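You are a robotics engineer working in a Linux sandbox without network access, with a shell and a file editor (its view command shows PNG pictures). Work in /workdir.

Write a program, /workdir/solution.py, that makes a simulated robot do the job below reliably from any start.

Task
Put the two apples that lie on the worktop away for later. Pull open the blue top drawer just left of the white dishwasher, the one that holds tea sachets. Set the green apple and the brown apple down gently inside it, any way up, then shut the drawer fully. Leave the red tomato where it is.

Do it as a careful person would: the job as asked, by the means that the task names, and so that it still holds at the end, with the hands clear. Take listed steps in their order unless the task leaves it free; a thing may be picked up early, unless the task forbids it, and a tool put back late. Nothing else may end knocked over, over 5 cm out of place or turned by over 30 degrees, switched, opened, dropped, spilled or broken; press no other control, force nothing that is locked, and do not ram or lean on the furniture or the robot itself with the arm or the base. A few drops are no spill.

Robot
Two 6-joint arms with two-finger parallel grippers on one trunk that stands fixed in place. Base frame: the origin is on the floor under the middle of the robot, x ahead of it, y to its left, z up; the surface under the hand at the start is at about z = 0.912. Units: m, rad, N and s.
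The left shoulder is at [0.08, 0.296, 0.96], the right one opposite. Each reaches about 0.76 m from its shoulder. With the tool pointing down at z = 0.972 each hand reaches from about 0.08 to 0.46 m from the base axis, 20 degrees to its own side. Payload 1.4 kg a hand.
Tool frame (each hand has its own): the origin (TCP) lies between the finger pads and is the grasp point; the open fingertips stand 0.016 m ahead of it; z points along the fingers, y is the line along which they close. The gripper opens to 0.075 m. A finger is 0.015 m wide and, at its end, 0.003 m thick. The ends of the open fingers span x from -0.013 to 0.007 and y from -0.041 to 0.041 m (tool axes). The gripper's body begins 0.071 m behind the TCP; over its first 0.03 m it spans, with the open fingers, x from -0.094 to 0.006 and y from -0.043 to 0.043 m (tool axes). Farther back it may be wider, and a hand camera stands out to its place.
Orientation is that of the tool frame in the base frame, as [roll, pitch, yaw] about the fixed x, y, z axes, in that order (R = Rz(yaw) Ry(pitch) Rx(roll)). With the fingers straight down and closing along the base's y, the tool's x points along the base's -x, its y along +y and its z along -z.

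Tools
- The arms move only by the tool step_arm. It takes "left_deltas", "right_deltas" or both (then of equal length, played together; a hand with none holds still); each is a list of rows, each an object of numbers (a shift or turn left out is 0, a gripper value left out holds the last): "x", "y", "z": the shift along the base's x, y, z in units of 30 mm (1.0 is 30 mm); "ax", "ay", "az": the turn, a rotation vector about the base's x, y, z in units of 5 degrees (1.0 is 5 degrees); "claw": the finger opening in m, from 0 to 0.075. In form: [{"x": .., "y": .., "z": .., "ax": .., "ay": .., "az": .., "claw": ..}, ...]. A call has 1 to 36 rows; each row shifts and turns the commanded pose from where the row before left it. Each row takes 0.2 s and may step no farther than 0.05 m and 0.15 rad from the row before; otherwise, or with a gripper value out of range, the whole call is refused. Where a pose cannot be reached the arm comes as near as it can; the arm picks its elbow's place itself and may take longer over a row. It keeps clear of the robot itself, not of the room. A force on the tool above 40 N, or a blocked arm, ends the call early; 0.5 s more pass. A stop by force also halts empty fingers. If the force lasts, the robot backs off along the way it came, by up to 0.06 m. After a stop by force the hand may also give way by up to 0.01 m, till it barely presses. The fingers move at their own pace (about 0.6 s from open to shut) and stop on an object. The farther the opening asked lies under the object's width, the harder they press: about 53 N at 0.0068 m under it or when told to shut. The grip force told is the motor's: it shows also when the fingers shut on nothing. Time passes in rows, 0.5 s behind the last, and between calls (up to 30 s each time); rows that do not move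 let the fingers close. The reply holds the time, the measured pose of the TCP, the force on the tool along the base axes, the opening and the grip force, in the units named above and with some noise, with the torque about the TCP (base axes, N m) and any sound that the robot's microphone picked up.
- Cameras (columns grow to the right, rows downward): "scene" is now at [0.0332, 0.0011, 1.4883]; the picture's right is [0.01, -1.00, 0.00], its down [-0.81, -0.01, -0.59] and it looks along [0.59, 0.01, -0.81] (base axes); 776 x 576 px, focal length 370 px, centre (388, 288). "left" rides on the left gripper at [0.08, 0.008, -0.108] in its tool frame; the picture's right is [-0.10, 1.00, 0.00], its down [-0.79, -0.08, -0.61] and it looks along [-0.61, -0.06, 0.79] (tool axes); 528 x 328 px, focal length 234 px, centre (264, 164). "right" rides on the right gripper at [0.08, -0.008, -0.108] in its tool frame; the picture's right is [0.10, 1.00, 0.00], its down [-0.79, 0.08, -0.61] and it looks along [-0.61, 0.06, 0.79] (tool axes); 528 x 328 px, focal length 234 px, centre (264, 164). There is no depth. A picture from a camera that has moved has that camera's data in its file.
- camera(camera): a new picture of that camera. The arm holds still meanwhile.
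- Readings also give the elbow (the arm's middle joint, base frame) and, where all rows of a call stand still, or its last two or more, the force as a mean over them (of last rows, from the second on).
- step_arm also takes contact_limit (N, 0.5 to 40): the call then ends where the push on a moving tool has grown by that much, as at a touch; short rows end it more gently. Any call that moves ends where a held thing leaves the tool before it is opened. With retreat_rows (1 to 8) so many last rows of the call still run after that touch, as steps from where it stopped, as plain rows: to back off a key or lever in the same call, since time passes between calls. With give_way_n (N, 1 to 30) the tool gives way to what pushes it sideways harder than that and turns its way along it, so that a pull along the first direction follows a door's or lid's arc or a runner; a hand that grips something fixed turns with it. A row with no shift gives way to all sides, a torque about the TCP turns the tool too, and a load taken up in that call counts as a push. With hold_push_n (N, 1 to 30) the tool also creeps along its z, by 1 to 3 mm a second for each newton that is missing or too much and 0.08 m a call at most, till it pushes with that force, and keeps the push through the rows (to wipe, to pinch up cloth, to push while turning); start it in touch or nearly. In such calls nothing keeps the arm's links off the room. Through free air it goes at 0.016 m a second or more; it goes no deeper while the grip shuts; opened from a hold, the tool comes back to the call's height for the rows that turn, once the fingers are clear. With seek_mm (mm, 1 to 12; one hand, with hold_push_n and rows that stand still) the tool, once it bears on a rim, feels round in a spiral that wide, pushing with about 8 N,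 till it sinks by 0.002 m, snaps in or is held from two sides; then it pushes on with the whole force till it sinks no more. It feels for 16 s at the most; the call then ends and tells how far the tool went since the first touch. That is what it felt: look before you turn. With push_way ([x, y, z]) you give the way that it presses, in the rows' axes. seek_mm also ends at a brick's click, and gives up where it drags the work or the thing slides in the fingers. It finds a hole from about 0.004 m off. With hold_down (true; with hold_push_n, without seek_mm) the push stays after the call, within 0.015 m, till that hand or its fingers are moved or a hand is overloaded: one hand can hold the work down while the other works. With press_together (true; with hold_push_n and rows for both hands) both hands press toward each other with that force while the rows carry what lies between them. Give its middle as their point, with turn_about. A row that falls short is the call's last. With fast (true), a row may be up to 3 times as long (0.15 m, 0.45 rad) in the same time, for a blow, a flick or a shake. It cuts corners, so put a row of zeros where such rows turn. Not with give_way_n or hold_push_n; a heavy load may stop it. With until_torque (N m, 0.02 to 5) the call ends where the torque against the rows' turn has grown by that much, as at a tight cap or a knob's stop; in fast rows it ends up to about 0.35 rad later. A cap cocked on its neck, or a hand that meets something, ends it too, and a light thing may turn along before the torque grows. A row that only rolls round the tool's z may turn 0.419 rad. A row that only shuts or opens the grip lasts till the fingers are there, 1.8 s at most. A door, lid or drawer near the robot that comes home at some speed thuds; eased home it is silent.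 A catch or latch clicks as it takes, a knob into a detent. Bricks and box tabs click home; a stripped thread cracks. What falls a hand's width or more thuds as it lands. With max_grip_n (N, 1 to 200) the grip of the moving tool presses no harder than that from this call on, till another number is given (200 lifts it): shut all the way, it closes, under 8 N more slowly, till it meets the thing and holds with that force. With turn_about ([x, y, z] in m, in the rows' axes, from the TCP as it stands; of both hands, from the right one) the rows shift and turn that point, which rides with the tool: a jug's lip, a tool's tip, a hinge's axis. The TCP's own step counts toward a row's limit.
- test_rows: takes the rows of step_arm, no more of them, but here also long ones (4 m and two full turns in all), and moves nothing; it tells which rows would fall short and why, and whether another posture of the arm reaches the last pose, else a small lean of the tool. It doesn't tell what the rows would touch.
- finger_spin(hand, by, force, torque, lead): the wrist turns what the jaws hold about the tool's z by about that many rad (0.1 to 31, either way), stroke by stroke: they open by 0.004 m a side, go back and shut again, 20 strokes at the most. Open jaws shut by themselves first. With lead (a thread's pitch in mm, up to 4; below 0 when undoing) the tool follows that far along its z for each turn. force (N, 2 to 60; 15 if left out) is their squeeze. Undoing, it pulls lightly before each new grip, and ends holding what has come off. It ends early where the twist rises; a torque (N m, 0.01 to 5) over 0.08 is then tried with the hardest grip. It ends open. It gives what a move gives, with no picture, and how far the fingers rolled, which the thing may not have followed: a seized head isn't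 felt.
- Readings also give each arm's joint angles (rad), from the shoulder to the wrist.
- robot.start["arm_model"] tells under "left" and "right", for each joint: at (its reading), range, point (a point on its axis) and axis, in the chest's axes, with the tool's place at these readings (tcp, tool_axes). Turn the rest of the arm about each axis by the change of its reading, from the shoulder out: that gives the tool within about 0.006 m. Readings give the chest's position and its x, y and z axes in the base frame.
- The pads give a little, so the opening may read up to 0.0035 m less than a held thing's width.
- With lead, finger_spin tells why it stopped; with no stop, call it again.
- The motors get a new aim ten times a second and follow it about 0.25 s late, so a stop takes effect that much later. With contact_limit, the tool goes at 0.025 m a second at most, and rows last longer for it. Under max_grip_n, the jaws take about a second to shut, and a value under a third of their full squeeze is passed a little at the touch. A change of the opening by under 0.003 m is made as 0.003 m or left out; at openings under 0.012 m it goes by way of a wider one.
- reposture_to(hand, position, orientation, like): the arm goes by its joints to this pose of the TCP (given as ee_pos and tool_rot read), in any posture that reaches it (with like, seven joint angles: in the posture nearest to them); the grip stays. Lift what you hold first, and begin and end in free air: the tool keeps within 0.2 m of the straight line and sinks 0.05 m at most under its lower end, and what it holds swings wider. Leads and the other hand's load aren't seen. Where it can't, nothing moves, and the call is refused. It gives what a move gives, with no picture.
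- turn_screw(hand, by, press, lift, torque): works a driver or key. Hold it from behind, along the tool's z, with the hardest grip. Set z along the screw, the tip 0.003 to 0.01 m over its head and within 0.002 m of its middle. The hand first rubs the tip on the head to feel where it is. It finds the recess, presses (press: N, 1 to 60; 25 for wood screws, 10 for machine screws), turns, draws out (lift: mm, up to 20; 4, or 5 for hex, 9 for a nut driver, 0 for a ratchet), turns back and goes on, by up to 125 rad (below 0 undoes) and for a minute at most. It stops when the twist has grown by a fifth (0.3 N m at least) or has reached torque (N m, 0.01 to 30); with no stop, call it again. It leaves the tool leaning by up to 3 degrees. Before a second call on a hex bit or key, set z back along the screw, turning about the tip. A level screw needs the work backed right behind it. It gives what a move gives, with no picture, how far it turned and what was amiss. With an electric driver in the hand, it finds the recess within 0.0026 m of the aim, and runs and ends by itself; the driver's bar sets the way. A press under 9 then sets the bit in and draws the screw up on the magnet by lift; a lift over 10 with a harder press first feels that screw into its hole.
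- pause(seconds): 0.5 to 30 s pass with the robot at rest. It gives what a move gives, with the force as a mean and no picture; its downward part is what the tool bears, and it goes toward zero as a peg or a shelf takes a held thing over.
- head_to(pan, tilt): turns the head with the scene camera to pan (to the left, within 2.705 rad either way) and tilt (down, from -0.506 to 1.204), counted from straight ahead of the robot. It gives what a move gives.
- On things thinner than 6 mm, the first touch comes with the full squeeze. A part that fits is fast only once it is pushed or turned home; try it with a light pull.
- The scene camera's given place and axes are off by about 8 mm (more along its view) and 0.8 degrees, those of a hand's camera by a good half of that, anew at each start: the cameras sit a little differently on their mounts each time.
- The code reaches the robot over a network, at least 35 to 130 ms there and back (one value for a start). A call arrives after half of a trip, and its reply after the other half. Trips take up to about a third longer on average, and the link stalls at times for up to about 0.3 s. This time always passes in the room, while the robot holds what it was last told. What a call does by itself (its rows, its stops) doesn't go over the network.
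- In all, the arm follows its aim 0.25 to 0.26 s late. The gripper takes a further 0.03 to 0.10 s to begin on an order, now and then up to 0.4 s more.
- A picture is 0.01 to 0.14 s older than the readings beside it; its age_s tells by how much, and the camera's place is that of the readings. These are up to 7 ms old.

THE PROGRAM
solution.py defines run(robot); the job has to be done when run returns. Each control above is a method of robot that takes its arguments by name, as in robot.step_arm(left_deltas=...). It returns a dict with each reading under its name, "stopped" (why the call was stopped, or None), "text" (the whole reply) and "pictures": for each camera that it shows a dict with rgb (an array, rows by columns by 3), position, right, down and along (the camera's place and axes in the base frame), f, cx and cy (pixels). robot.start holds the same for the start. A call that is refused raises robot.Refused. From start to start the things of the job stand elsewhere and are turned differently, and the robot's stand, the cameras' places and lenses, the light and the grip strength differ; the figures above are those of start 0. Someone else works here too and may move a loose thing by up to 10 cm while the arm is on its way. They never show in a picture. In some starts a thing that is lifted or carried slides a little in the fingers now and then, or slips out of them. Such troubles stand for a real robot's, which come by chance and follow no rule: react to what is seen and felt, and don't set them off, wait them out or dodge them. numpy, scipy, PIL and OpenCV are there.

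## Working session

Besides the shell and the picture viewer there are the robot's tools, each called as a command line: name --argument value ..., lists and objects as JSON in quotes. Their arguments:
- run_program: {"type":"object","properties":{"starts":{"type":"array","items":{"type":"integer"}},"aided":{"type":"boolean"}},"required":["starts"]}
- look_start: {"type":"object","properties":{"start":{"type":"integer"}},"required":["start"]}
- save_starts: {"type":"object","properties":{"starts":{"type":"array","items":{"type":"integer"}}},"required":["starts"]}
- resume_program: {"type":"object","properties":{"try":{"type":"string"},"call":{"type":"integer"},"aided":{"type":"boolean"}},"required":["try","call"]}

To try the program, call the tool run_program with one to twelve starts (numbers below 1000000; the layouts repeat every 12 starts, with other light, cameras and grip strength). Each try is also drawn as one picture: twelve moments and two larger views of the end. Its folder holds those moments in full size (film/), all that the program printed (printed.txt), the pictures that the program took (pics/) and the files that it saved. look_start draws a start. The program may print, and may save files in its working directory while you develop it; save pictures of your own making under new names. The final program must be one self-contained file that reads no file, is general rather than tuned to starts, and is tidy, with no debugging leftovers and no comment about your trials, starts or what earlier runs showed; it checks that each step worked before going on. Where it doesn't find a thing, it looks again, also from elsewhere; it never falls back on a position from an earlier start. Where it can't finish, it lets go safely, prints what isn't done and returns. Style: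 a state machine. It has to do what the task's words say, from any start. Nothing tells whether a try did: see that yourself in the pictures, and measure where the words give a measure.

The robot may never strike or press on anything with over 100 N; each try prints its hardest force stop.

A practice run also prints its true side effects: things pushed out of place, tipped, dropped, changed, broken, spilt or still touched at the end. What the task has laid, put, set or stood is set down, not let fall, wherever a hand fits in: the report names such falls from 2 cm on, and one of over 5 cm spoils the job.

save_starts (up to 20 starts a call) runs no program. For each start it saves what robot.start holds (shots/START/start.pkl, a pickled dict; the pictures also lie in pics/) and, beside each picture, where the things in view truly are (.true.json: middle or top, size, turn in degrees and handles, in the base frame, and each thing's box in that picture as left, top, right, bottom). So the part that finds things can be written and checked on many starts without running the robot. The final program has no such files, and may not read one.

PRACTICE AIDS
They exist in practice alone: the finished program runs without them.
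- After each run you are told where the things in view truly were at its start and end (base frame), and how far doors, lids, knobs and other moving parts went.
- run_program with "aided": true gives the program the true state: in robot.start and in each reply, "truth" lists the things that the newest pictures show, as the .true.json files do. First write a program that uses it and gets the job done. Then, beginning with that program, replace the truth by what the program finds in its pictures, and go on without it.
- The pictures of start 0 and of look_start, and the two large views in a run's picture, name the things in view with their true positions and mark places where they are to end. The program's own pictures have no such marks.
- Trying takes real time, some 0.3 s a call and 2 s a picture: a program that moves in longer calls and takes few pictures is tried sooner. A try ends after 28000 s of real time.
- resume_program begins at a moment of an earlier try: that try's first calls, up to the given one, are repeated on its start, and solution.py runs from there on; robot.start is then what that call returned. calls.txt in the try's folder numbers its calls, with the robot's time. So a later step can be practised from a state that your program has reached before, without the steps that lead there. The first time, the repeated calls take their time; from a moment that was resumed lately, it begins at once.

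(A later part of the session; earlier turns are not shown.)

```bash
cd /workdir; cat src/c_things.py; cat dev/hooks.py; cat dev/build.sh dev/mk.sh
```

```text
# ------------------------------------------------------------------- a hand camera's mounting error

# The two outline curves of a finger as its hand's camera sees them (tool frame, y counted from the pad).
FINGER_OUTLINE = (
    ((-0.0092, 0.0, 0.012), (-0.0156, 0.0, 0.005), (-0.0249, 0.0, -0.008), (-0.0325, 0.0, -0.02)),
    ((0.006, 0.0023, 0.012), (0.006, 0.0042, 0.002), (0.006, 0.0068, -0.012), (0.006, 0.0125, -0.026)),
)


def finger_curves(width):
    """The four outline curves of a hand's fingers in its tool frame."""
    curves = np.array([np.vstack([line(a, b, 6)[:-1] for a, b in zip(corners, corners[1:])])
                       for corners in FINGER_OUTLINE]) + [0, width / 2, 0]
    return np.vstack([curves, curves * [1, -1, 1]])


def hand_mounting(picture, tcp, axes, width):
    """Fits a hand camera's mounting error to the outline of the fingers; also gives the share that fits."""
    curves = tcp + finger_curves(width) @ axes.T
    image = picture.colours()
    across = np.arange(-0.009, 0.0091, 0.001)
    shifts = np.stack(grid(across, across, np.arange(-0.012, 0.0121, 0.003)), -1)
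    pixels = picture.project(curves - (shifts @ picture.axes.T)[:, None, None])
    rise = rise_across(image, pixels, curve_normals(pixels))
    error = np.concatenate([shifts[np.tanh(rise / 0.3).mean((1, 2)).argmax()], np.zeros(3)])
    for reach in (3, 2):
        pixels = picture.project(curves, error)
        normals = curve_normals(pixels).reshape(-1, 2)
        found, rise = steepest(image, pixels.reshape(-1, 2), normals, reach)
        good = rise > 0.1

        def misfit(values):
            return ((picture.project(curves.reshape(-1, 3), values) - found) * normals).sum(-1)[good]

        error = least_squares(lambda v: np.concatenate([tolerant(misfit(v) * 4 / reach), 2.5 * v / MOUNTING_SPREAD]),
                              error, x_scale=0.01, max_nfev=25).x
    return error, (abs(misfit(error)) < 0.8).sum() / len(good)


# ------------------------------------------------------------------------------------- finding fruit

APPLES = ("green apple", "brown apple")
TOMATO = "tomato"
# For each fruit: the range of its log(red / green) against the worktop's, its radius and its middle's height.
FRUIT = {
    "green apple": (-0.45, 0.03, APPLE_RADIUS, APPLE_MIDDLE),
    "brown apple": (0.08, 0.6, APPLE_RADIUS, APPLE_MIDDLE),
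    TOMATO: (0.7, 4.0, 0.025, 0.021),
}
BARE_WORKTOP = (0.036, 0.59, -0.79, 0.25)


def balanced(picture, kitchen):
    """The picture's colours divided by the colour of the bare worktop."""
    d, l = grid(np.arange(0.06, 0.5, 0.015), np.arange(-0.75, -0.05, 0.015))
    points = kitchen.to_base(np.stack([d, l, WORKTOP + 0 * d], -1))
    points = points[picture.shows(points)]
    if len(points) < 30:
        return (picture.rgb + 6) / (picture.rgb.mean() + 6)
    seen = sample(picture.rgb, picture.project(points)) + 6
    hue = np.median(seen / seen.mean(-1, keepdims=True), 0)
    return (picture.rgb + 6) / (hue * np.median(seen.mean(-1)))


def fruit_likeness(colours, name):
    """1 where a pixel has the fruit's colour, 0 where it has not."""
    red, green, blue = np.moveaxis(np.log(colours), -1, 0)
    low, high = FRUIT[name][:2]
    hue = np.clip(np.minimum(red - green - low, high - red + green) / 0.08 + 0.5, 0, 1)
    return hue * np.clip(((red + green) / 2 - blue - 0.2) / 0.2, 0, 1)


def rim_points(picture, middles, radius, count):
    """Points round the outlines that balls with these middles have in the picture."""
    ways = middles - picture.position
    far = norm(ways, axis=-1, keepdims=True)
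    first = unit(np.cross(picture.axes[:, 1], ways))
    second = np.cross(unit(ways), first)
    angles = np.arange(count)[:, None] * 2 * np.pi / count
    rim = np.cos(angles) * first[..., None, :] + np.sin(angles) * second[..., None, :]
    return middles[..., None, :] + rim * (radius / np.sqrt(1 - (radius / far) ** 2))[..., None]


def mean_on_circle(picture, image, middles, radius, count):
    pixels = picture.project(rim_points(picture, middles, radius, count))
    return (sample(image, pixels) * picture.inside(pixels, 0)).mean(-1)


def disc_mean(picture, image, middles, radius):
    return (mean_on_circle(picture, image, middles, 0.4 * radius, 6)
            + 2 * mean_on_circle(picture, image, middles, 0.8 * radius, 12)) / 3


def outline_strength(picture, image, middles):
    """How much of an apple's outline (up to 1) shows as an edge round each of the middles."""
    pixels = picture.project(rim_points(picture, middles, APPLE_RADIUS, 24))
    rise = rise_across(image, pixels, unit(pixels.mean(-2, keepdims=True) - pixels))
    return np.tanh(rise / 0.25).mean(-1)


def best_disc(picture, likeness, middles, radius):
    """Which of the middles best has the colour inside its outline and not round it, and how well (up to 1)."""
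    score = disc_mean(picture, likeness, middles, radius) - mean_on_circle(picture, likeness, middles, 1.2 * radius, 16)
    return middles[score.argmax()], score.max()


def fit_outline(picture, colours, start, height_spread):
    """Fits an apple to the outline near `start`; also gives the share of the outline that fits.

    An apple is a ball but for its flat top, which is left out."""
    red, green, blue = np.moveaxis(np.log(colours + 0.05), -1, 0)
    image = np.stack([red - green, (red + green) / 2 - blue, 0.4 * green], -1)
    middle = start
    for part in (0.2, 0.1, 0.06):
        rim = rim_points(picture, middle, APPLE_RADIUS, 72)
        pixels = picture.project(rim[rim[:, 2] < middle[2] + 0.023])
        inward = picture.project(middle) - pixels
        size = norm(inward, axis=-1).mean()
        found, rise = steepest(image, pixels, unit(inward), max(part * size, 2))
        rays = picture.ray(found[(rise > 0.06) & picture.inside(found)])

        def misfit(place):
            return norm(np.cross(place - picture.position, rays), axis=-1) - APPLE_RADIUS

        middle = least_squares(lambda v: np.append(tolerant(misfit(v) / (0.012 * part)), (v - start) / [
            0.03, 0.03, height_spread]), middle, x_scale=0.01, max_nfev=25).x
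    return middle, (abs(misfit(middle)) < max(0.0012, APPLE_RADIUS / size)).sum() / len(pixels)


def fruit_on_worktop(picture, kitchen):
    """The middles (base frame) of the fruit that the head camera sees on the worktop."""
    colours = balanced(picture, kitchen)
    rays = picture.ray(np.stack(np.meshgrid(*map(np.arange, picture.size)), -1))
    far = (WORKTOP - picture.position[2]) / np.minimum(rays[..., 2:], -1e-3)
    ground = kitchen.from_base(picture.position + far * rays)
    bare = box_distance(ground, BARE_WORKTOP + (0.0, 2.0)) < 0
    d, l = grid(np.arange(0.02, 0.52, 0.006), np.arange(-0.8, 0.1, 0.006))
    found = {}
    for name, (_, _, radius, height) in FRUIT.items():
        middles = np.stack([d, l, WORKTOP + height + 0 * d], -1)
        free = np.min([box_distance(middles, FURNITURE[part]) for part in ("microwave", "toaster")], 0) > 0.025
        middle, score = best_disc(picture, fruit_likeness(colours, name) * bare, kitchen.to_base(middles[free]), radius)
        if score > 0.5:
            found[name] = middle if name == TOMATO else fit_outline(picture, colours, middle, 0.0003)[0]
    return found


def apples_in_drawer(picture, opening, first_picture, first_opening, kitchen):
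    """The middles of the apples that have come into the drawer since the first picture of it."""
    d, l = grid(np.arange(INSIDE_FRONT - opening + 0.026, 0.03, 0.003), np.arange(-0.081, 0.082, 0.003))
    if not len(d):
        return {}
    middles = kitchen.to_base(np.stack([d, l, INSIDE_FLOOR + APPLE_MIDDLE + 0 * d], -1))
    corners = kitchen.to_base(np.stack(grid([0.05, 0.3], [-0.1, 0.1], [INSIDE_FLOOR]), -1))
    warp = cv2.getPerspectiveTransform(np.float32(first_picture.project(corners - first_opening * kitchen.inward)),
                                       np.float32(picture.project(corners - opening * kitchen.inward)))
    image = picture.colours()
    change = image - cv2.warpPerspective(first_picture.colours(), warp, image.shape[1::-1])
    change = np.clip((norm(change - np.median(change, (0, 1)), axis=-1) - 0.15) / 0.25, 0, 1)
    colours, outline = balanced(picture, kitchen), outline_strength(picture, image, middles)
    found = {}
    apples_in_drawer.score = []
    for name in APPLES:
        likeness = change * fruit_likeness(colours, name)
        score = outline * (disc_mean(picture, likeness, middles, APPLE_RADIUS)
                           - 0.7 * mean_on_circle(picture, likeness, middles, 1.25 * APPLE_RADIUS, 16))
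        apples_in_drawer.score.append(round(float(score.max()), 2))
        if score.max() > 0.25:
            found[name] = middles[score.argmax()]
    return found


def apple_near(picture, kitchen, name, expected, reach):
    """The middle of the apple that a hand's camera sees within `reach` of where it is expected, or None."""
    colours = balanced(picture, kitchen)
    across = np.linspace(-reach, reach, 41)
    middles = expected + np.stack(grid(across, across, np.array([-0.2, 0.0, 0.2]) * reach), -1)
    middles = middles[picture.inside(picture.project(middles)) & (norm(middles - picture.position, axis=-1) > 0.08)]
    if not len(middles):
        return None
    rough, score = best_disc(picture, fruit_likeness(colours, name), middles, APPLE_RADIUS)
    if score < 0.35:
        return None
    middle, share = max((fit_outline(picture, colours, picture.position + (rough - picture.position) * scale, 0.012)
                         for scale in (0.93, 1.0, 1.07)), key=lambda fit: fit[1])
    apple_near.score = (score, share)
    return middle if share > 0.4 else None


# -------------------------------------------------------------------------------- finding the drawer

def bar_points(opening):
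    """The middle line of the handle's bowed bar, in the kitchen's axes."""
    l = np.linspace(-0.046, 0.046, 25)
    return HANDLE + np.stack([0.0045 * (1 - np.cos(l / 0.053 * np.pi)) - opening, l, 0 * l], -1)


def handle_shift(picture, kitchen, grip, opening, expected):
    """How far along the way the fingers close a hand's camera sees the bar from where it is expected, or None.

    `grip` is the pose of the hand on the handle. The bar is warmer in colour than the paint to either side."""
    point, (_, closing, ahead) = grip[0], grip[1].T
    image = cv2.GaussianBlur(picture.warmth(), (0, 0), 1.5)
    shift, along, roll = grid(np.arange(-0.025, 0.0251, 0.001), np.arange(-0.016, 0.0161, 0.008), degrees(-10, 10, 2))
    bars = kitchen.to_base(bar_points(opening)) - point + along[:, None, None] * kitchen.leftward
    bars = bars @ turn(roll[:, None] * ahead) + point + expected + shift[:, None, None] * closing
    pixels = picture.project(bars)
    aside = curve_normals(pixels) * 0.008 * picture.focal / norm(bars - picture.position, axis=-1, keepdims=True)
    sides = np.maximum(sample(image, pixels + aside), sample(image, pixels - aside))
    score = (np.tanh((sample(image, pixels) - sides) / 0.3) * picture.inside(pixels)).mean(-1)
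    best = score.argmax()
    handle_shift.score = (score[best], along[best], np.degrees(roll[best]))
    return shift[best] if score[best] > 0.3 else None


def drawer_opening(picture, kitchen):
    """How far the drawer stands open in a picture of the head camera, or None if it is not seen."""
    image = picture.warmth()
    openings = np.arange(-0.01, 0.35, 0.001)
    pulled = -openings[:, None, None] * kitchen.inward
    back = FRONT + 0.015
    score = 0
    for first, last, across, least in (
            ((FRONT, -0.13, FRONT_BOTTOM), (FRONT, 0.13, FRONT_BOTTOM), -UP, -1),
            ((back, -FRONT_HALF, 0.735), (back, -FRONT_HALF, 0.82), kitchen.inward, -1),
            ((back, -0.11, FRONT_TOP), (back, 0.11, FRONT_TOP), kitchen.inward, 0.02)):
        points = kitchen.to_base(line(first, last, 16)) + pulled
        rise = rise_across(image, *edge_normals(picture, points, across))
        score = score + (np.tanh(rise / 0.4) * picture.shows(points)).mean(1) * (openings > least)
    drawer_opening.score = score.max()
    return openings[score.argmax()] if score.max() > 0.5 else None


def drawer_gap(picture, shut_picture, kitchen):
    """How far the handle stands out from its place in the picture of the shut drawer; None if not within 0.03."""
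    l, z = grid(np.arange(-0.06, 0.061, 0.002), np.arange(-0.014, 0.0141, 0.002))
    patch = kitchen.to_base(HANDLE + np.stack([0.004 + 0 * l, l, z], -1))
    patch = patch[picture.shows(patch) & shut_picture.shows(patch)]
    if len(patch) < len(l) / 3:
        return None

    def pattern(source, points):
        image = source.colours()
        values = sample(image - cv2.GaussianBlur(image, (0, 0), 4), source.project(points))
        return unit((values - values.mean(-2, keepdims=True)).reshape(values.shape[:-2] + (-1,)))

    gaps = np.arange(-0.005, 0.03, 0.0005)
    likeness = pattern(picture, patch - gaps[:, None, None] * kitchen.inward) @ pattern(shut_picture, patch)
    drawer_gap.score = likeness.max()
    return gaps[likeness.argmax()] if likeness.max() > 0.55 else None


# ======================= development logging (not part of the final program) =======================
import pickle as _pickle, time as _time, sys as _sys, traceback as _tb
np.set_printoptions(precision=4, suppress=True, linewidth=200)
_LOG = open("log.txt", "w"); _PICS = []; _JOB = [None]
_print = print
def _say(*a): _print(" ".join(map(str, a)).replace("np.float64", "").replace("np.float32", "").replace("array", ""), file=_LOG, flush=True)
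def print(*a): _print(*a); _say("PRINT", *a)
class _Spy:
    def __init__(s, r): s.r = r; s.start = r.start; s.Refused = r.Refused; s.n = 0; s.last = r.start
    def __getattr__(s, name):
        f = getattr(s.r, name)
        def call(**kw):
            out = f(**kw); s.n += 1; j = _JOB[0]; k = j.kitchen
            fr = _sys._getframe(1); names = []
            while fr and len(names) < 3:
                if fr.f_locals.get("self") is j: names.append(fr.f_code.co_name)
                fr = fr.f_back
            tag = f"{s.n} {'<'.join(names[:-1] if names[-1]=='run' else names)}"
            if name == "camera":
                tr = {t["name"]: t for t in out.get("truth", [])}
                _PICS.append(dict(n=s.n, tag=tag, camera=kw["camera"], shot=out["pictures"][kw["camera"]], truth=tr, readings={a: b for a, b in s.last.items() if a not in ("pictures", "truth")},
                                  kitchen=k and (k.origin, k.heading), mounting=dict(j.rig.mounting), opening=j.opening, fruit=dict(j.fruit), offset=np.array(j.handle_offset)))
                _say(tag, "camera", kw["camera"], k and [(n[:6], k.from_base(np.array(t["centre"])).round(3).tolist()) for n, t in tr.items() if "apple" in n or n == "toaster drawer"])
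            else:
                for h in HANDS:
                    rows = kw.get(h + "_deltas")
                    if rows:
                        d = np.array([[r.get(a, 0) for a in "xyz"] for r in rows]).sum(0) * 0.03
                        p = np.array(out[h + "_ee_pos"]); dp = p - s.last[h + "_ee_pos"]
                        _say(tag, f"t{out['t']:.0f}", h[0], len(rows), "at", k.from_base(p), "cmd", (d @ k.axes * 1000).round(1), "got", (dp @ k.axes * 1000).round(1), "F", (np.array(out[h + "_contact_force"]) @ k.axes).round(0),
                             "w", out[h + "_width"], out[h + "_grip_force"], {a: b for a, b in kw.items() if "deltas" not in a} or "", out["stopped"] or "", out.get("sound") or "")
                if name != "test_rows": s.last = out
            return out
        return call
def _watch(name, show):
    f = globals()[name]
    def g(*a, **kw):
        t = _time.process_time(); out = f(*a, **kw); _say("   ", name, show(out, *a), f"{_time.process_time() - t:.1f}s"); return out
    globals()[name] = g
_kb = lambda v: None if v is None else _JOB[0].kitchen.from_base(v)
_watch("find_kitchen", lambda o, *a: (o[0].origin, np.degrees(o[0].heading), o[2]))
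_watch("hand_mounting", lambda o, *a: (o[0][:3] * 1000, o[1]))
_watch("fruit_on_worktop", lambda o, *a: {n: _kb(v) for n, v in o.items()})
_watch("apple_near", lambda o, *a: (_kb(o), None if o is None else (o - _JOB[0].rig.pose(_JOB[0].hand)[0]) @ _JOB[0].rig.pose(_JOB[0].hand)[1], getattr(apple_near, "score", "")))
_watch("handle_shift", lambda o, *a: (o, getattr(handle_shift, "score", "")))
_watch("drawer_gap", lambda o, *a: (o, getattr(drawer_gap, "score", "")))
_watch("apples_in_drawer", lambda o, *a: ({n: _kb(v) for n, v in o.items()}, getattr(apples_in_drawer, "score", "")))
_watch("drawer_opening", lambda o, *a: (o, _JOB[0].opening))
_watch("drawer_spot", lambda o, *a: (a[0].hand, _kb(o[0]), round(o[1], 3)))
_watch("relay_spot", lambda o, *a: (a[0].hand, _kb(o[0]), round(o[1], 3)))
_watch("route", lambda o, *a: None if o is None else (o[-1].round(2), round(float(a[0].clearance(o, *a[3:]).min()), 3)))
def run(robot):
    job = _JOB[0] = Job(_Spy(robot))
    try:
        job.run()
    except Exception:
        _say(_tb.format_exc()); print(_tb.format_exc()[-600:])
    finally:
        _pickle.dump(_PICS, open("pics.pkl", "wb"))
#!/bin/bash
cd /workdir; cat src/[a-e]_*.py > dev/sol.py
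#!/bin/bash
cd /workdir; dev/build.sh; cat dev/sol.py dev/hooks.py > solution.py; python3 -m py_compile solution.py
```

```bash
cd /workdir; for s in 5 2 6 11; do echo == $s; cat runs/009_start$s/printed.txt; grep -n PRINT runs/009_start$s/log.txt; done; cat src/b_vision.py
```

```text
== 5
choose_hand: the left arm was stopped: stopped in row 3 (left hand): the arm was blocked; the commanded pose is now the measured one
43:PRINT choose_hand: the left arm was stopped: stopped in row 3 (left hand): the arm was blocked; the commanded pose is now the measured one
== 2
take_handle: the fingers missed the handle
take_handle: the fingers missed the handle
pick: the left arm fell short
29:PRINT take_handle: the fingers missed the handle
54:PRINT take_handle: the fingers missed the handle
273:PRINT pick: the left arm fell short
== 6
pick: the green apple is not where it was
49:PRINT pick: the green apple is not where it was
== 11
carry: the right arm was stopped: stopped in row 3 (right hand): the force on the tool passed its limit at 40 N (the readings are from after the stop); the commanded pose is now the measured one
66:PRINT carry: the right arm was stopped: stopped in row 3 (right hand): the force on the tool passed its limit at 40 N (the readings are from after the stop); the commanded pose is now the measured one


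# ------------------------------------------------------------------------------------------ pictures

class Picture:
    """A camera picture with the place and axes (columns: right, down, along) it was taken from."""

    def __init__(self, shot):
        self.rgb = cv2.GaussianBlur(np.asarray(shot["rgb"], np.float32), (0, 0), 0.8)
        self.position = np.array(shot["position"], float)
        self.axes = Rotation.from_matrix(np.array([shot["right"], shot["down"], shot["along"]]).T).as_matrix()
        self.focal, self.centre = shot["f"], np.array([shot["cx"], shot["cy"]]) - 0.5
        self.size = np.array(self.rgb.shape[1::-1])
        self.screen = (np.zeros((0, 3)), np.zeros(0))

    def pose(self, error=None):
        """The camera's place and axes, with a mounting error (shift and turn in its own axes) allowed for."""
        if error is None:
            return self.position, self.axes
        return self.position + self.axes @ error[:3], self.axes @ turn(error[3:6])

    def remount(self, error):
        self.position, self.axes = self.pose(error)

    def project(self, points, error=None):
        position, axes = self.pose(error)
        local = (points - position) @ axes
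        return self.centre + self.focal * local[..., :2] / np.maximum(local[..., 2:], 1e-3)

    def ray(self, pixels):
        flat = (pixels - self.centre) / self.focal
        return unit(np.concatenate([flat, np.ones(flat.shape[:-1] + (1,))], -1) @ self.axes.T)

    def inside(self, pixels, border=2):
        return ((pixels >= border) & (pixels < self.size - 1 - border)).all(-1)

    def shows(self, points):
        """Which points lie in the picture and are not hidden by the robot's arms."""
        middles, radii = self.screen
        return self.inside(self.project(points)) & ~screened(self.position, points, middles, radii + 0.008)

    def warmth(self):
        """About -0.5 on blue paint, 0.1 on grey and white, 0.5 on wood."""
        red, blue = self.rgb[..., 0], self.rgb[..., 2]
        return (red - blue) / (red + blue + 12)

    def brightness(self):
        return np.log(self.rgb.mean(-1) + 8)

    def colours(self):
        return np.log(self.rgb + 8)


def screened(eye, points, middles, radii):
    """Which points the spheres hide from the eye."""
    ways, far = unit(points - eye), norm(points - eye, axis=-1, keepdims=True)
    along = ways @ (middles - eye).T
    across = ((middles - eye) ** 2).sum(-1) - along ** 2
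    return ((across < radii ** 2) & (along > 0) & (along < far)).any(-1)


def sample(image, pixels):
    if image.ndim == 3:
        return np.stack([sample(image[..., k], pixels) for k in range(image.shape[2])], -1)
    return map_coordinates(image, [pixels[..., 1], pixels[..., 0]], order=1, mode="nearest")


def line(first, last, count):
    return np.linspace(np.array(first, float), np.array(last, float), count)


def rise_across(image, pixels, normals):
    """How much an image rises along the normals; of a colour image, how much it changes either way."""
    along = normals[..., ::-1] * [1, -1]
    rise = sum(sample(image, pixels + 1.5 * normals + k * along) - sample(image, pixels - 1.5 * normals + k * along)
               for k in (-2, 0, 2)) / 3
    return norm(rise, axis=-1) if image.ndim == 3 else rise


def steepest(image, pixels, normals, reach):
    """Where the image rises most along each normal, within `reach` pixels, and by how much."""
    steps = np.arange(-reach, reach + 0.01, 0.25)
    rise = rise_across(image, pixels[:, None] + steps[:, None] * normals[:, None], normals[:, None])
    best = rise.argmax(1)
    inner = (best > 0) & (best < len(steps) - 1)
    return pixels + steps[best, None] * normals, rise.max(1) * inner


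def curve_normals(pixels):
    return unit(np.gradient(pixels, axis=-2) + 1e-9)[..., ::-1] * [1, -1]


def tolerant(misfit):
    """Misfits reshaped so that a least-squares fit pays little heed to the large ones."""
    return np.sign(misfit) * np.sqrt(np.log1p(misfit ** 2))


# ------------------------------------------------------------------------------- finding the kitchen

# Patches of even colour (from, to, kind), for the rough search.
PATCHES = (
    ((0.024, -0.75, WORKTOP), (0.024, 0.3, WORKTOP), "wood"),
    ((0.016, -0.75, 0.895), (0.016, 0.3, 0.895), "wood"),
    ((0.07, -0.75, WORKTOP), (0.07, 0.2, WORKTOP), "pale"),
    ((0.53, -0.75, WORKTOP), (0.2, 0.0, WORKTOP), "pale"),
    ((0.02, -0.22, 0.82), (0.02, -0.22, 0.3), "pale"),
    ((0.02, -0.74, 0.82), (0.02, -0.74, 0.3), "pale"),
    ((0.02, -0.22, 0.82), (0.02, -0.74, 0.82), "pale"),
    ((FRONT, -0.11, 0.8), (FRONT, -0.11, 0.3), "blue"),
    ((FRONT, -0.11, 0.8), (FRONT, 0.35, 0.8), "blue"),
    ((FRONT, -0.86, 0.65), (FRONT, -0.86, 0.3), "blue"),
    ((-0.4, 0.045, 0.6), (-0.4, 0.045, 1.3), "blue"),
    ((0.6, -0.43, 0.95), (0.6, -0.25, 0.95), "wood"),
)

# Straight edges: from, to, a way across the edge, and what rises that way. The kitchen's, then the robot's.
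KITCHEN_EDGES = (
    ((0.032, -0.74, WORKTOP), (0.032, -0.2, WORKTOP), (-1, 0, 0), "warmth"),
    ((0.032, -0.2, WORKTOP), (0.032, 0.3, WORKTOP), (-1, 0, 0), "warmth"),
    ((0.018, -0.72, 0.874), (0.018, -0.24, 0.874), (0, 0, 1), "warmth"),
    ((0.0256, -0.1774, 0.2), (0.0256, -0.1774, 0.72), (0, 1, 0), "warmth"),
    ((0.038, -0.14, 0.35), (0.038, -0.14, 0.82), (0, -1, 0), "warmth"),
    ((0.595, -0.44, WORKTOP), (0.595, -0.28, WORKTOP), (1, 0, 0), "warmth"),
    ((0.601, -0.76, WORKTOP), (0.601, -0.48, WORKTOP), (-1, 0, 0), "brightness"),
    ((0.6, -0.465, 0.925), (0.6, -0.465, 1.0), (0, 1, 0), "warmth"),
    ((-0.362, 0.041, 0.7), (-0.362, 0.041, 1.4), (1, 0, 0), "warmth"),
    ((0.2844, -0.4, 1.2575), (0.2844, 0.3, 1.2575), (0, 0, -1), "warmth"),
)
ROBOT_EDGES = (
    ((0.162, -0.38, 0.8626), (0.162, 0.38, 0.8626), (1, 0, 0), "brightness"),
    ((-0.076, -0.4, 0.87), (-0.076, -0.12, 0.87), (-1, 0, 0), "warmth"),
    ((-0.076, 0.12, 0.87), (-0.076, 0.4, 0.87), (-1, 0, 0), "brightness"),
    ((-0.06, 0.423, 0.872), (0.14, 0.423, 0.872), (0, 1, 0), "brightness"),
)
MOUNTING_SPREAD = np.array([0.004, 0.004, 0.008, 0.009, 0.009, 0.009])


def rough_kitchen(pictures):
    """Tries every heading and place of the kitchen and keeps the one whose colours fit best."""
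    headings = degrees(-180, 179, 2.5)
    best = None
    maps = []
    for picture in pictures:
        warmth = cv2.blur(picture.warmth(), (5, 5))
        bright = picture.brightness() - np.median(picture.brightness())
        wood, blue = np.clip((warmth - 0.22) / 0.15, 0, 1), np.clip((-0.12 - warmth) / 0.15, 0, 1)
        pale = (1 - wood) * (1 - blue) * np.clip((bright + 0.3) / 0.3, 0, 1)
        maps.append({"wood": wood - 0.3, "blue": blue - 0.3, "pale": pale - 0.3})
    for stage in range(2):
        if best is None:
            tries = np.stack(grid(headings[abs(headings) < 2], np.arange(0.25, 0.75, 0.025),
                                  np.arange(-0.7, 0.9, 0.05)), -1)
        else:
            tries = best + np.stack(grid(degrees(-4, 4, 1), np.arange(-0.04, 0.041, 0.008),
                                         np.arange(-0.08, 0.081, 0.01)), -1)
        cos, sin = np.cos(tries[:, :1]), np.sin(tries[:, :1])
        score = np.zeros(len(tries))
        for first, last, kind in PATCHES:
            d, l, z = line(first, last, 7).T
            d, l = d + tries[:, 1:2], l + tries[:, 2:3]
            points = np.stack([cos * d - sin * l, sin * d + cos * l, z + 0 * d], -1)
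            for picture, kinds in zip(pictures, maps):
                pixels = picture.project(points)
                seen = picture.inside(pixels)
                column, row = (pixels * seen[..., None]).astype(int).transpose(2, 0, 1)
                score += (kinds[kind][row, column] * seen).sum(1)
        best = tries[score.argmax()]
    return Kitchen(*(turn(best[0] * UP)[:2, :2] @ best[1:]), best[0])


def edge_points(kitchen):
    """For each known edge: points on it in the base frame, the way across it, and what rises that way."""
    for first, last, across, rising in KITCHEN_EDGES:
        yield kitchen.to_base(line(first, last, 14)), kitchen.axes @ across, rising
    for first, last, across, rising in ROBOT_EDGES:
        yield line(first, last, 14), np.array(across, float), rising


def edge_normals(picture, points, across, error=None):
    """Pixels of points along a straight edge, and the unit normals that point to the side of `across`."""
    pixels = picture.project(points, error)
    normals = curve_normals(pixels)
    side = ((picture.project(points + 0.001 * across, error) - pixels) * normals).sum(-1, keepdims=True)
    return pixels, normals * np.sign(side)


def find_kitchen(pictures):
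    """Fits the kitchen's place and the head camera's mounting error to the edges in the pictures.

    Returns the kitchen, the error and the share of the visible edge points that agree with the fit."""
    rough = rough_kitchen(pictures)
    guess = np.array([0, 0, 0, 0, 0, 0, rough.origin[0], rough.origin[1], rough.heading])
    images = [{"warmth": p.warmth(), "brightness": 0.5 * p.brightness()} for p in pictures]
    for reach in (14, 8, 4, 3):
        matches, visible = [], 0
        for index, (points, across, rising) in enumerate(edge_points(Kitchen(*guess[6:]))):
            for picture, image in zip(pictures, images):
                pixels, normals = edge_normals(picture, points, across, guess)
                found, rise = steepest(image[rising], pixels, normals, reach)
                shown = picture.shows(points) & picture.inside(pixels, 5)
                good = shown & (rise > 0.08)
                visible += shown.sum() * (index < len(KITCHEN_EDGES))
                matches.append((index, picture, good, found[good], normals[good]))

        def misfit(values):
            edges = [points for points, _, _ in edge_points(Kitchen(*values[6:]))]
            return [((picture.project(edges[index][good], values) - found) * normals).sum(-1)
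                    for index, picture, good, found, normals in matches]

        def cost(values):
            off = np.concatenate(misfit(values)) / (reach / 5)
            return np.concatenate([tolerant(off), 2 * values[:6] / MOUNTING_SPREAD])

        guess = least_squares(cost, guess, x_scale=0.01, max_nfev=25).x
    agreeing = sum((abs(off) < 1.5).sum() for off, match in zip(misfit(guess), matches) if match[0] < len(KITCHEN_EDGES))
    return Kitchen(*guess[6:]), guess[:6], agreeing / max(visible, 150)
```

```bash
cd /workdir; sed -n 1,62p runs/009_start5/log.txt | cut -c1-230
```

```text
2 survey camera scene None
4 survey camera scene None
6 survey camera scene None
    find_kitchen (([0.389 , 0.4964, 0.    ]), (0.011453281004368149), (0.9911504424778761)) 2.3s
    route (([1. , 0. , 1.8, 1.2, 0. , 0. ]), 0.052) 0.0s
8 travel<park<look t12 l 10 at [-0.1879  0.0268  0.9806] cmd [  15.4 -103.9   95.3] got [  14.6 -101.7   93.3] F [2. 4. 2.] w 0.075 0.0   
    route (([-0.4,  0. ,  1.8,  0.8,  0. ,  0. ]), 0.004) 0.1s
9 travel<park<look t16 r 12 at [-0.0018 -0.9348  0.9925] cmd [  83.1 -140.2  113.3] got [  80.3 -139.   107.7] F [ 4. -2. -1.] w 0.075 0.0   
10 look camera scene [('toaste', [0.212, -0.0, 0.771]), ('greeni', [0.114, -0.409, 0.94]), ('russet', [0.182, -0.588, 0.94])]
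    drawer_gap ((-4.336808689942018e-18), (0.99999994)) 0.1s
    fruit_on_worktop {'green apple': ([ 0.1158, -0.4113,  0.9439]), 'brown apple': ([ 0.1824, -0.5856,  0.9439]), 'tomato': ([ 0.302, -0.566,  0.933])} 0.4s
11 take_handle t18 l 1 at [-0.1879  0.0256  0.9804] cmd [0. 0. 0.] got [ 0.1 -1.1 -0.1] F [2. 2. 1.] w 0.0285 0.1   
    route (([ 0.96,  0.54,  1.94,  0.52, -0.65, -0.58]), 0.035) 0.0s
12 travel<take_handle t20 l 8 at [-0.0332  0.018   0.8399] cmd [ 154.7  -10.1 -146.9] got [ 154.7   -7.6 -140.5] F [0. 0. 2.] w 0.0285 0.1   
13 take_handle t21 l 1 at [-0.0331  0.0143  0.8342] cmd [-0.  -2.4 -6.4] got [ 0.1 -3.7 -5.7] F [-2. -2.  2.] w 0.0285 0.1   
14 take_handle camera left [('toaste', [0.212, -0.0, 0.771]), ('greeni', [0.114, -0.409, 0.94]), ('russet', [0.182, -0.588, 0.94])]
    hand_mounting (([0.7929, 1.4357, 2.9842]), (0.8333333333333334)) 0.2s
    handle_shift ((0.005000000000000025), ((0.8607676), (0.0), (-6.000000000000001))) 0.0s
15 take_handle t22 l 3 at [-0.0197  0.0083  0.8044] cmd [ 12.4  -6.5 -27.3] got [ 13.4  -6.  -29.8] F [-0.  4. -0.] w 0.0285 0.1   
16 take_handle camera left [('toaste', [0.212, -0.0, 0.771]), ('greeni', [0.114, -0.409, 0.94]), ('russet', [0.182, -0.588, 0.94])]
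    hand_mounting (([1.5849, 1.4172, 1.6835]), (0.9166666666666666)) 0.2s
    handle_shift ((2.0816681711721685e-17), ((0.8214138), (0.0), (-4.0))) 0.0s
17 take_handle t24 l 1 at [-0.0145  0.006   0.8033] cmd [ 3.4 -2.6 -3.9] got [ 5.2 -2.3 -1.1] F [-0.  2.  2.] w 0.0285 0.0   
18 take_handle t24 l 1 at [-0.0171  0.0049  0.7993] cmd [-1.8 -0.3 -2.8] got [-2.6 -1.1 -4. ] F [1. 1. 1.] w 0.0285 0.1   
19 take_handle t26 l 7 at [-0.0009 -0.005   0.7746] cmd [ 17.7  -8.3 -25.3] got [ 16.2  -9.9 -24.7] F [-3.  0.  2.] w 0.0285 0.0 {'contact_limit': 10}  
20 take_handle t28 l 1 at [ 0.0035 -0.0013  0.7766] cmd [0. 0. 0.] got [4.4 3.7 2. ] F [-2.  1.  4.] w 0.006 55.7 {'max_grip_n': 200}  
21 slide<pull_drawer t29 l 5 at [-0.0308 -0.0003  0.7766] cmd [-50.   0.   0.] got [-34.3   1.    0. ] F [ 4. -3.  2.] w 0.0057 55.9   
22 slide<pull_drawer t31 l 5 at [-0.0861 -0.0004  0.7759] cmd [-50.  -0.   0.] got [-55.3  -0.1  -0.7] F [ 3. -3.  0.] w 0.0057 55.6   
23 slide<pull_drawer t32 l 5 at [-0.1317  0.0002  0.7743] cmd [-50.   0.   0.] got [-45.6   0.6  -1.6] F [ 5. -2.  0.] w 0.0055 55.7   
24 slide<pull_drawer t34 l 5 at [-0.1846 -0.      0.7744] cmd [-50.   0.   0.] got [-52.9  -0.2   0.1] F [ 4. -5.  3.] w 0.0055 56.2   
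25 slide<pull_drawer t36 l 5 at [-0.2361 -0.0003  0.7749] cmd [-50.  -0.   0.] got [-51.5  -0.3   0.5] F [ 4. -4.  5.] w 0.0055 56.4   
26 slide<pull_drawer t36 l 1 at [-0.2357 -0.0005  0.7749] cmd [5.2 0.  0. ] got [ 0.4 -0.2  0. ] F [-1. -3.  5.] w 0.0055 56.0   
27 look camera scene [('toaste', [-0.02, -0.0, 0.771]), ('greeni', [0.114, -0.409, 0.94]), ('russet', [0.182, -0.588, 0.94])]
    drawer_gap (None, (0.32630947)) 0.0s
    drawer_opening ((0.2319999999999998), (0.23919983530293423)) 0.0s
    fruit_on_worktop {'green apple': ([ 0.1157, -0.4112,  0.9439]), 'brown apple': ([ 0.1825, -0.5859,  0.9439]), 'tomato': ([ 0.302, -0.566,  0.933])} 0.3s
    drawer_spot ('left', ([-0.065,  0.06 ,  0.783]), (0.017)) 1.7s
    drawer_spot ('right', ([-0.125, -0.06 ,  0.783]), (-inf)) 0.1s
28 let_go_of_handle<choose_hand t40 l 1 at [-0.242  -0.003   0.7739] cmd [0. 0. 0.] got [-6.3 -2.5 -1. ] F [ 1. -2.  3.] w 0.0278 0.7   
29 let_go_of_handle<choose_hand t42 l 5 at [-0.2452 -0.0072  0.7934] cmd [-3.2 10.3 34.2] got [-3.2 -4.2 19.5] F [ 5.  2. -7.] w 0.0275 0.0   
30 let_go_of_handle<choose_hand t43 l 3 at [-0.2458 -0.0066  0.799 ] cmd [ 0.  14.5 14.7] got [-0.6  0.6  5.6] F [ 10.   1. -11.] w 0.0272 0.2   
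31 let_go_of_handle<choose_hand t44 l 3 at [-0.2377 -0.005   0.8045] cmd [ 0.6 13.9  9.1] got [8.1 1.6 5.5] F [ 3. -0.  0.] w 0.0275 0.1  stopped in row 3 (left hand): the arm was blocked; the commanded pose is now the measured on
PRINT choose_hand: the left arm was stopped: stopped in row 3 (left hand): the arm was blocked; the commanded pose is now the measured one
32 recover t46 l 1 at [-0.2388 -0.0042  0.8034] cmd [0. 0. 0.] got [-1.1  0.8 -1.1] F [ 1. -1. -1.] w 0.0745 0.0   
33 recover t48 l 6 at [-0.2446  0.0013  0.8511] cmd [-5.8  4.3 49.5] got [-5.8  5.5 47.7] F [ 1.  0. -4.] w 0.0745 0.2   
    route (([ 0.8, -0.6,  1.8,  1. ,  0. ,  0. ]), 0.012) 0.1s
34 travel<park<look t51 l 12 at [-0.157  -0.0169  1.1463] cmd [ 87.  -21.2 294.5] got [ 87.6 -18.2 295.2] F [-1.  2. -0.] w 0.0745 0.1   
35 look camera scene [('toaste', [-0.001, -0.0, 0.771]), ('greeni', [0.114, -0.409, 0.94]), ('russet', [0.182, -0.588, 0.94])]
    drawer_gap (None, (0.37392938)) 0.1s
    drawer_opening ((0.2139999999999998), (0.2319999999999998)) 0.0s
    fruit_on_worktop {'green apple': ([ 0.1159, -0.4113,  0.9439]), 'brown apple': ([ 0.1824, -0.5856,  0.944 ]), 'tomato': ([ 0.302, -0.566,  0.933])} 0.4s
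    apples_in_drawer ({}, [0.17, 0.23]) 0.2s
    drawer_spot ('left', ([-0.067,  0.06 ,  0.783]), (0.017)) 1.8s
    drawer_spot ('right', ([-0.107, -0.06 ,  0.783]), (-inf)) 0.1s
36 pick t54 l 1 at [-0.1569 -0.017   1.1465] cmd [0. 0. 0.] got [ 0.1 -0.1  0.2] F [-0.  1.  0.] w 0.0745 0.0   
    route (([-0.4 ,  0.73,  0.64,  1.44, -0.11,  0.03]), 0.048) 0.1s
37 travel<pick t58 l 16 at [ 0.0869 -0.39    1.028 ] cmd [ 245.8 -372.6 -121.6] got [ 243.8 -372.9 -118.5] F [-9.  4. -5.] w 0.0745 0.1   
38 pick t59 l 1 at [ 0.0895 -0.3897  1.0258] cmd [ 1.9  0.3 -3.1] got [ 2.6  0.3 -2.2] F [-6.  2. -2.] w 0.0745 0.1   
39 pick camera left [('toaste', [-0.001, -0.0, 0.771]), ('greeni', [0.114, -0.409, 0.94]), ('russet', [0.182, -0.588, 0.94])]
    hand_mounting (([1.3235, 0.9255, 3.0478]), (0.9666666666666667)) 0.3s
    apple_near (([ 0.1213, -0.415 ,  0.9392]), ([-0.0082, -0.0009,  0.0953]), ((0.77807754), (0.8055555555555556))) 0.1s
40 pick t61 l 4 at [ 0.1056 -0.4015  0.9816] cmd [ 16.4 -13.8 -47.8] got [ 16.1 -11.8 -44.2] F [-9.  4. -3.] w 0.0745 0.1   
```

```bash
cd /workdir; sed -n 8,85p runs/009_start2/log.txt | cut -c1-200
```

```text
9 travel<park<look t14 r 13 at [ 0.06   -0.6588  1.1959] cmd [ 123.1 -118.8  315.1] got [ 121.  -118.7  311.2] F [-2.  1. -3.] w 0.075 0.0   
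10 look camera scene [('toaste', [0.212, 0.002, 0.771]), ('greeni', [0.076, -0.23, 0.94]), ('russet', [0.142, -0.365, 0.94])]
    drawer_gap ((-4.336808689942018e-18), (1.0)) 0.0s
    fruit_on_worktop {'green apple': ([ 0.0762, -0.2341,  0.944 ]), 'brown apple': ([ 0.1455, -0.3691,  0.944 ]), 'tomato': ([ 0.302, -0.386,  0.933])} 0.3s
11 take_handle t15 l 1 at [-0.4559 -0.1559  0.8831] cmd [0. 0. 0.] got [ 0.2 -0.5 -0.6] F [2. 2. 1.] w 0.0281 0.0   
    route (([-0.57,  1.21,  1.27, -0.44,  0.42,  1.69]), 0.027) 0.1s
12 travel<take_handle t20 l 19 at [-0.0444 -0.0459  0.8146] cmd [413.3 109.5 -72.5] got [411.5 109.9 -68.5] F [-9. -1.  4.] w 0.0281 0.0   
13 take_handle t20 l 1 at [-0.0426 -0.0455  0.8108] cmd [ 1.9 -0.5 -4. ] got [ 1.8  0.4 -3.8] F [-4.  0.  3.] w 0.0281 0.1   
14 take_handle camera left [('toaste', [0.212, 0.002, 0.771]), ('greeni', [0.076, -0.23, 0.94]), ('russet', [0.142, -0.365, 0.94])]
    hand_mounting (([-0.2526,  1.2721,  3.0611]), (0.8166666666666667)) 0.2s
    handle_shift ((0.006000000000000026), ((0.84470475), (-0.008), (-8.0))) 0.0s
15 take_handle t22 l 3 at [-0.0148 -0.0334  0.8073] cmd [24.3 16.3 -7.3] got [27.8 12.1 -3.5] F [-8. -2.  3.] w 0.0281 0.2   
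16 take_handle t22 l 1 at [-0.0171 -0.0273  0.806 ] cmd [-3.5  4.2 -3.8] got [-2.3  6.1 -1.3] F [ 6.  1. -1.] w 0.0281 0.1   
17 take_handle camera left [('toaste', [0.212, 0.002, 0.771]), ('greeni', [0.076, -0.23, 0.94]), ('russet', [0.142, -0.365, 0.94])]
    hand_mounting (([0.0813, 1.0842, 3.4121]), (0.7166666666666667)) 0.2s
    handle_shift ((2.0816681711721685e-17), ((0.88775283), (-0.008), (-8.0))) 0.0s
18 take_handle t24 l 1 at [-0.0147 -0.0251  0.7975] cmd [ 4.5  2.7 -5.8] got [ 2.3  2.2 -8.5] F [-13.  -3.   5.] w 0.0281 0.0   
19 take_handle t24 l 1 at [-0.0121 -0.0256  0.8008] cmd [2.1 0.5 2.7] got [ 2.6 -0.5  3.3] F [ 4.  1. -1.] w 0.0281 0.3   
20 take_handle t25 l 7 at [-0.0124 -0.0249  0.7966] cmd [ 22.7  18.4 -13.1] got [-0.3  0.7 -4.2] F [ 3.  1. -1.] w 0.0281 0.0 {'contact_limit': 10} stopped in row 2 (left hand): the force on the tool 
21 take_handle t26 l 1 at [-0.0164 -0.0271  0.789 ] cmd [-2.1 -1.7  1.2] got [-4.  -2.2 -7.6] F [ 8.  2. -4.] w 0.0281 0.1   
22 take_handle t27 l 1 at [-0.0147 -0.0266  0.7942] cmd [0. 0. 0.] got [1.8 0.5 5.2] F [ 5.  1. -3.] w 0.0 44.3 {'max_grip_n': 200}  
PRINT take_handle: the fingers missed the handle
23 recover t28 l 1 at [-0.0146 -0.0267  0.7939] cmd [0. 0. 0.] got [ 0.1 -0.1 -0.3] F [-0.  0. -0.] w 0.0281 0.1   
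24 recover t30 l 5 at [-0.0516 -0.0533  0.8112] cmd [-35.3 -28.5  21. ] got [-37.1 -26.6  17.3] F [ 7.  2. -3.] w 0.0281 0.1   
    route (([-0.6,  0. ,  2.2,  0. ,  0. ,  0. ]), 0.034) 0.2s
25 travel<park<look t34 l 16 at [-0.238  -0.2121  0.9632] cmd [-192.3 -159.1  140.1] got [-186.4 -158.8  152. ] F [6. 2. 2.] w 0.0281 0.0   
26 look camera scene [('toaste', [0.212, 0.002, 0.771]), ('greeni', [0.076, -0.23, 0.94]), ('russet', [0.142, -0.365, 0.94])]
    drawer_gap ((-4.336808689942018e-18), (0.9673615)) 0.1s
    fruit_on_worktop {'green apple': ([ 0.0761, -0.2338,  0.944 ]), 'brown apple': ([ 0.1451, -0.3691,  0.944 ]), 'tomato': ([ 0.302, -0.386,  0.933])} 0.3s
27 take_handle t35 l 1 at [-0.2381 -0.212   0.963 ] cmd [0. 0. 0.] got [-0.1  0.1 -0.2] F [4. 2. 1.] w 0.0281 0.1   
    route (([-0.57,  1.2 ,  1.25, -0.41,  0.42,  1.69]), 0.025) 0.2s
28 travel<take_handle t39 l 16 at [-0.0444 -0.0507  0.817 ] cmd [ 198.5  165.6 -147.2] got [ 193.8  161.4 -146. ] F [-7. -1.  4.] w 0.0281 0.1   
29 take_handle t40 l 1 at [-0.0379 -0.0471  0.817 ] cmd [ 4.8  4.3 -1.2] got [6.5 3.5 0. ] F [-11.  -2.   4.] w 0.0281 0.1   
30 take_handle camera left [('toaste', [0.212, 0.002, 0.771]), ('greeni', [0.076, -0.23, 0.94]), ('russet', [0.142, -0.365, 0.94])]
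    hand_mounting (([0.3973, 1.2751, 4.1362]), (0.85)) 0.2s
    handle_shift ((2.0816681711721685e-17), ((0.8816003), (-0.008), (-8.0))) 0.0s
31 take_handle t41 l 2 at [-0.0188 -0.0267  0.808 ] cmd [ 19.6  17.9 -13.5] got [19.  20.4 -9. ] F [-11.  -3.   4.] w 0.0281 0.1   
32 take_handle t42 l 1 at [-0.0184 -0.0277  0.8027] cmd [ 0.6 -2.5 -4.5] got [ 0.4 -1.  -5.3] F [-9. -2.  3.] w 0.0281 0.0   
33 take_handle camera left [('toaste', [0.212, 0.002, 0.771]), ('greeni', [0.076, -0.23, 0.94]), ('russet', [0.142, -0.365, 0.94])]
    hand_mounting (([-0.0291,  1.3116,  3.1022]), (0.5833333333333334)) 0.2s
    handle_shift ((2.0816681711721685e-17), ((0.8904604), (-0.008), (-8.0))) 0.0s
34 take_handle t43 l 1 at [-0.0117 -0.0265  0.8009] cmd [ 5.8  3.1 -2.5] got [ 6.7  1.2 -1.8] F [-9. -2.  4.] w 0.0281 0.0   
35 take_handle t44 l 1 at [-0.0115 -0.0256  0.8005] cmd [-0.9  1.9 -0.7] got [ 0.2  0.9 -0.4] F [-10.  -3.   3.] w 0.0281 0.0   
36 take_handle t45 l 7 at [-0.0112 -0.0256  0.798 ] cmd [ 22.7  18.4 -13.1] got [ 0.3 -0.  -2.5] F [ 3.  1. -1.] w 0.0281 0.0 {'contact_limit': 10} stopped in row 2 (left hand): the force on the tool 
37 take_handle t45 l 1 at [-0.0157 -0.0275  0.7909] cmd [-2.1 -1.7  1.2] got [-4.5 -2.  -7.1] F [10.  2. -4.] w 0.0281 0.0   
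38 take_handle t46 l 1 at [-0.0132 -0.0271  0.7965] cmd [0. 0. 0.] got [2.5 0.5 5.6] F [ 7.  0. -2.] w 0.0 44.4 {'max_grip_n': 200}  
PRINT take_handle: the fingers missed the handle
39 recover t48 l 1 at [-0.0132 -0.0274  0.7961] cmd [0. 0. 0.] got [ 0.1 -0.4 -0.4] F [-0. -0.  0.] w 0.0281 0.1   
40 recover t50 l 5 at [-0.0514 -0.0541  0.8119] cmd [-35.7 -28.4  20.4] got [-38.2 -26.7  15.8] F [ 9.  3. -6.] w 0.0281 0.0   
    route (([-0.6,  0. ,  2.2,  0. ,  0. ,  0. ]), 0.034) 0.2s
41 travel<park<look t54 l 16 at [-0.2395 -0.2105  0.9599] cmd [-192.6 -158.2  139.4] got [-188.1 -156.4  148. ] F [-1.  2. -2.] w 0.0281 0.1   
42 look camera scene [('toaste', [0.212, 0.002, 0.771]), ('greeni', [0.076, -0.23, 0.94]), ('russet', [0.142, -0.365, 0.94])]
    drawer_gap ((-4.336808689942018e-18), (0.9711511)) 0.1s
    fruit_on_worktop {'green apple': ([ 0.0765, -0.2338,  0.944 ]), 'brown apple': ([ 0.1448, -0.3689,  0.944 ]), 'tomato': ([ 0.302, -0.386,  0.933])} 0.4s
43 take_handle t55 l 1 at [-0.2402 -0.2109  0.9593] cmd [0. 0. 0.] got [-0.8 -0.4 -0.6] F [ 1.  1. -1.] w 0.0281 0.1   
    route (([-0.57,  1.2 ,  1.25, -0.41,  0.42,  1.69]), 0.025) 0.2s
44 travel<take_handle t59 l 16 at [-0.041  -0.0536  0.821 ] cmd [ 200.7  164.5 -143.5] got [ 199.2  157.3 -138.3] F [-10.  -2.   4.] w 0.0281 0.3   
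45 take_handle t60 l 1 at [-0.0398 -0.0442  0.8155] cmd [ 1.5  7.2 -5.2] got [ 1.3  9.3 -5.5] F [-3. -1.  1.] w 0.0281 0.1   
46 take_handle camera left [('toaste', [0.212, 0.002, 0.771]), ('greeni', [0.076, -0.23, 0.94]), ('russet', [0.142, -0.365, 0.94])]
    hand_mounting (([0.3661, 1.2167, 4.0392]), (0.8)) 0.3s
    handle_shift ((2.0816681711721685e-17), ((0.8522674), (-0.008), (-8.0))) 0.0s
47 take_handle t61 l 2 at [-0.0175 -0.0283  0.8078] cmd [ 21.5  15.  -12. ] got [22.3 15.9 -7.7] F [-12.  -3.   5.] w 0.0281 0.1   
48 take_handle t62 l 1 at [-0.0161 -0.029   0.8068] cmd [-0.8 -0.9 -4.3] got [ 1.3 -0.6 -1. ] F [-0. -2.  3.] w 0.0281 0.1   
49 take_handle camera left [('toaste', [0.212, 0.002, 0.771]), ('greeni', [0.076, -0.23, 0.94]), ('russet', [0.142, -0.365, 0.94])]
    hand_mounting (([-0.176,  0.868,  4.824]), (0.7333333333333333)) 0.2s
    handle_shift ((2.0816681711721685e-17), ((0.8724191), (-0.008), (-6.000000000000001))) 0.0s
50 take_handle t63 l 1 at [-0.0147 -0.0249  0.7955] cmd [ 3.5  4.3 -6.6] got [  1.5   4.  -11.3] F [-9. -2.  3.] w 0.0281 0.2   
51 take_handle t64 l 1 at [-0.0121 -0.0244  0.799 ] cmd [2.1 0.3 4.7] got [2.5 0.6 3.5] F [-10.  -3.   3.] w 0.0281 0.0   
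52 take_handle t65 l 7 at [-0.0019 -0.0154  0.7912] cmd [ 22.7  18.4 -13.1] got [10.3  9.  -7.8] F [ 2.  1. -1.] w 0.0281 0.0 {'contact_limit': 10} stopped in row 5 (left hand): the force on the tool 
53 take_handle t66 l 1 at [-0.0045 -0.0173  0.7875] cmd [-2.1 -1.7  1.2] got [-2.6 -1.9 -3.7] F [ 9.  3. -4.] w 0.0281 0.2   
54 take_handle t67 l 1 at [-0.0017 -0.0172  0.794 ] cmd [0. 0. 0.] got [2.8 0.1 6.5] F [8. 2. 0.] w 0.0107 58.1 {'max_grip_n': 200}  
55 slide<pull_drawer t68 l 5 at [-0.0453 -0.0182  0.794 ] cmd [-50.  -0.   0.] got [-43.6  -1.    0. ] F [13.  4.  0.] w 0.0101 58.4   
56 slide<pull_drawer t70 l 5 at [-0.0962 -0.0184  0.7932] cmd [-50.  -0.   0.] got [-50.9  -0.1  -0.8] F [ 8.  4. -0.] w 0.0101 58.2   
57 slide<pull_drawer t72 l 5 at [-0.1479 -0.0179  0.7925] cmd [-50.   0.   0.] got [-51.8   0.4  -0.7] F [ 7.  5. -0.] w 0.0101 57.5   
58 slide<pull_drawer t73 l 5 at [-0.1986 -0.0179  0.7919] cmd [-50.  -0.   0.] got [-50.6   0.   -0.6] F [ 5.  5. -1.] w 0.0101 58.0   
59 slide<pull_drawer t75 l 5 at [-0.2441 -0.0185  0.7921] cmd [-50.   0.   0.] got [-45.5  -0.6   0.2] F [ 6.  6. -1.] w 0.0106 57.8   
60 slide<pull_drawer t76 l 5 at [-0.2943 -0.0183  0.7918] cmd [-50.  -0.   0.] got [-50.1   0.2  -0.3] F [ 6.  6. -0.] w 0.0107 58.4   
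61 slide<pull_drawer t77 l 1 at [-0.3017 -0.0184  0.7916] cmd [-7.5 -0.   0. ] got [-7.5 -0.1 -0.2] F [6. 8. 0.] w 0.0107 58.4   
```

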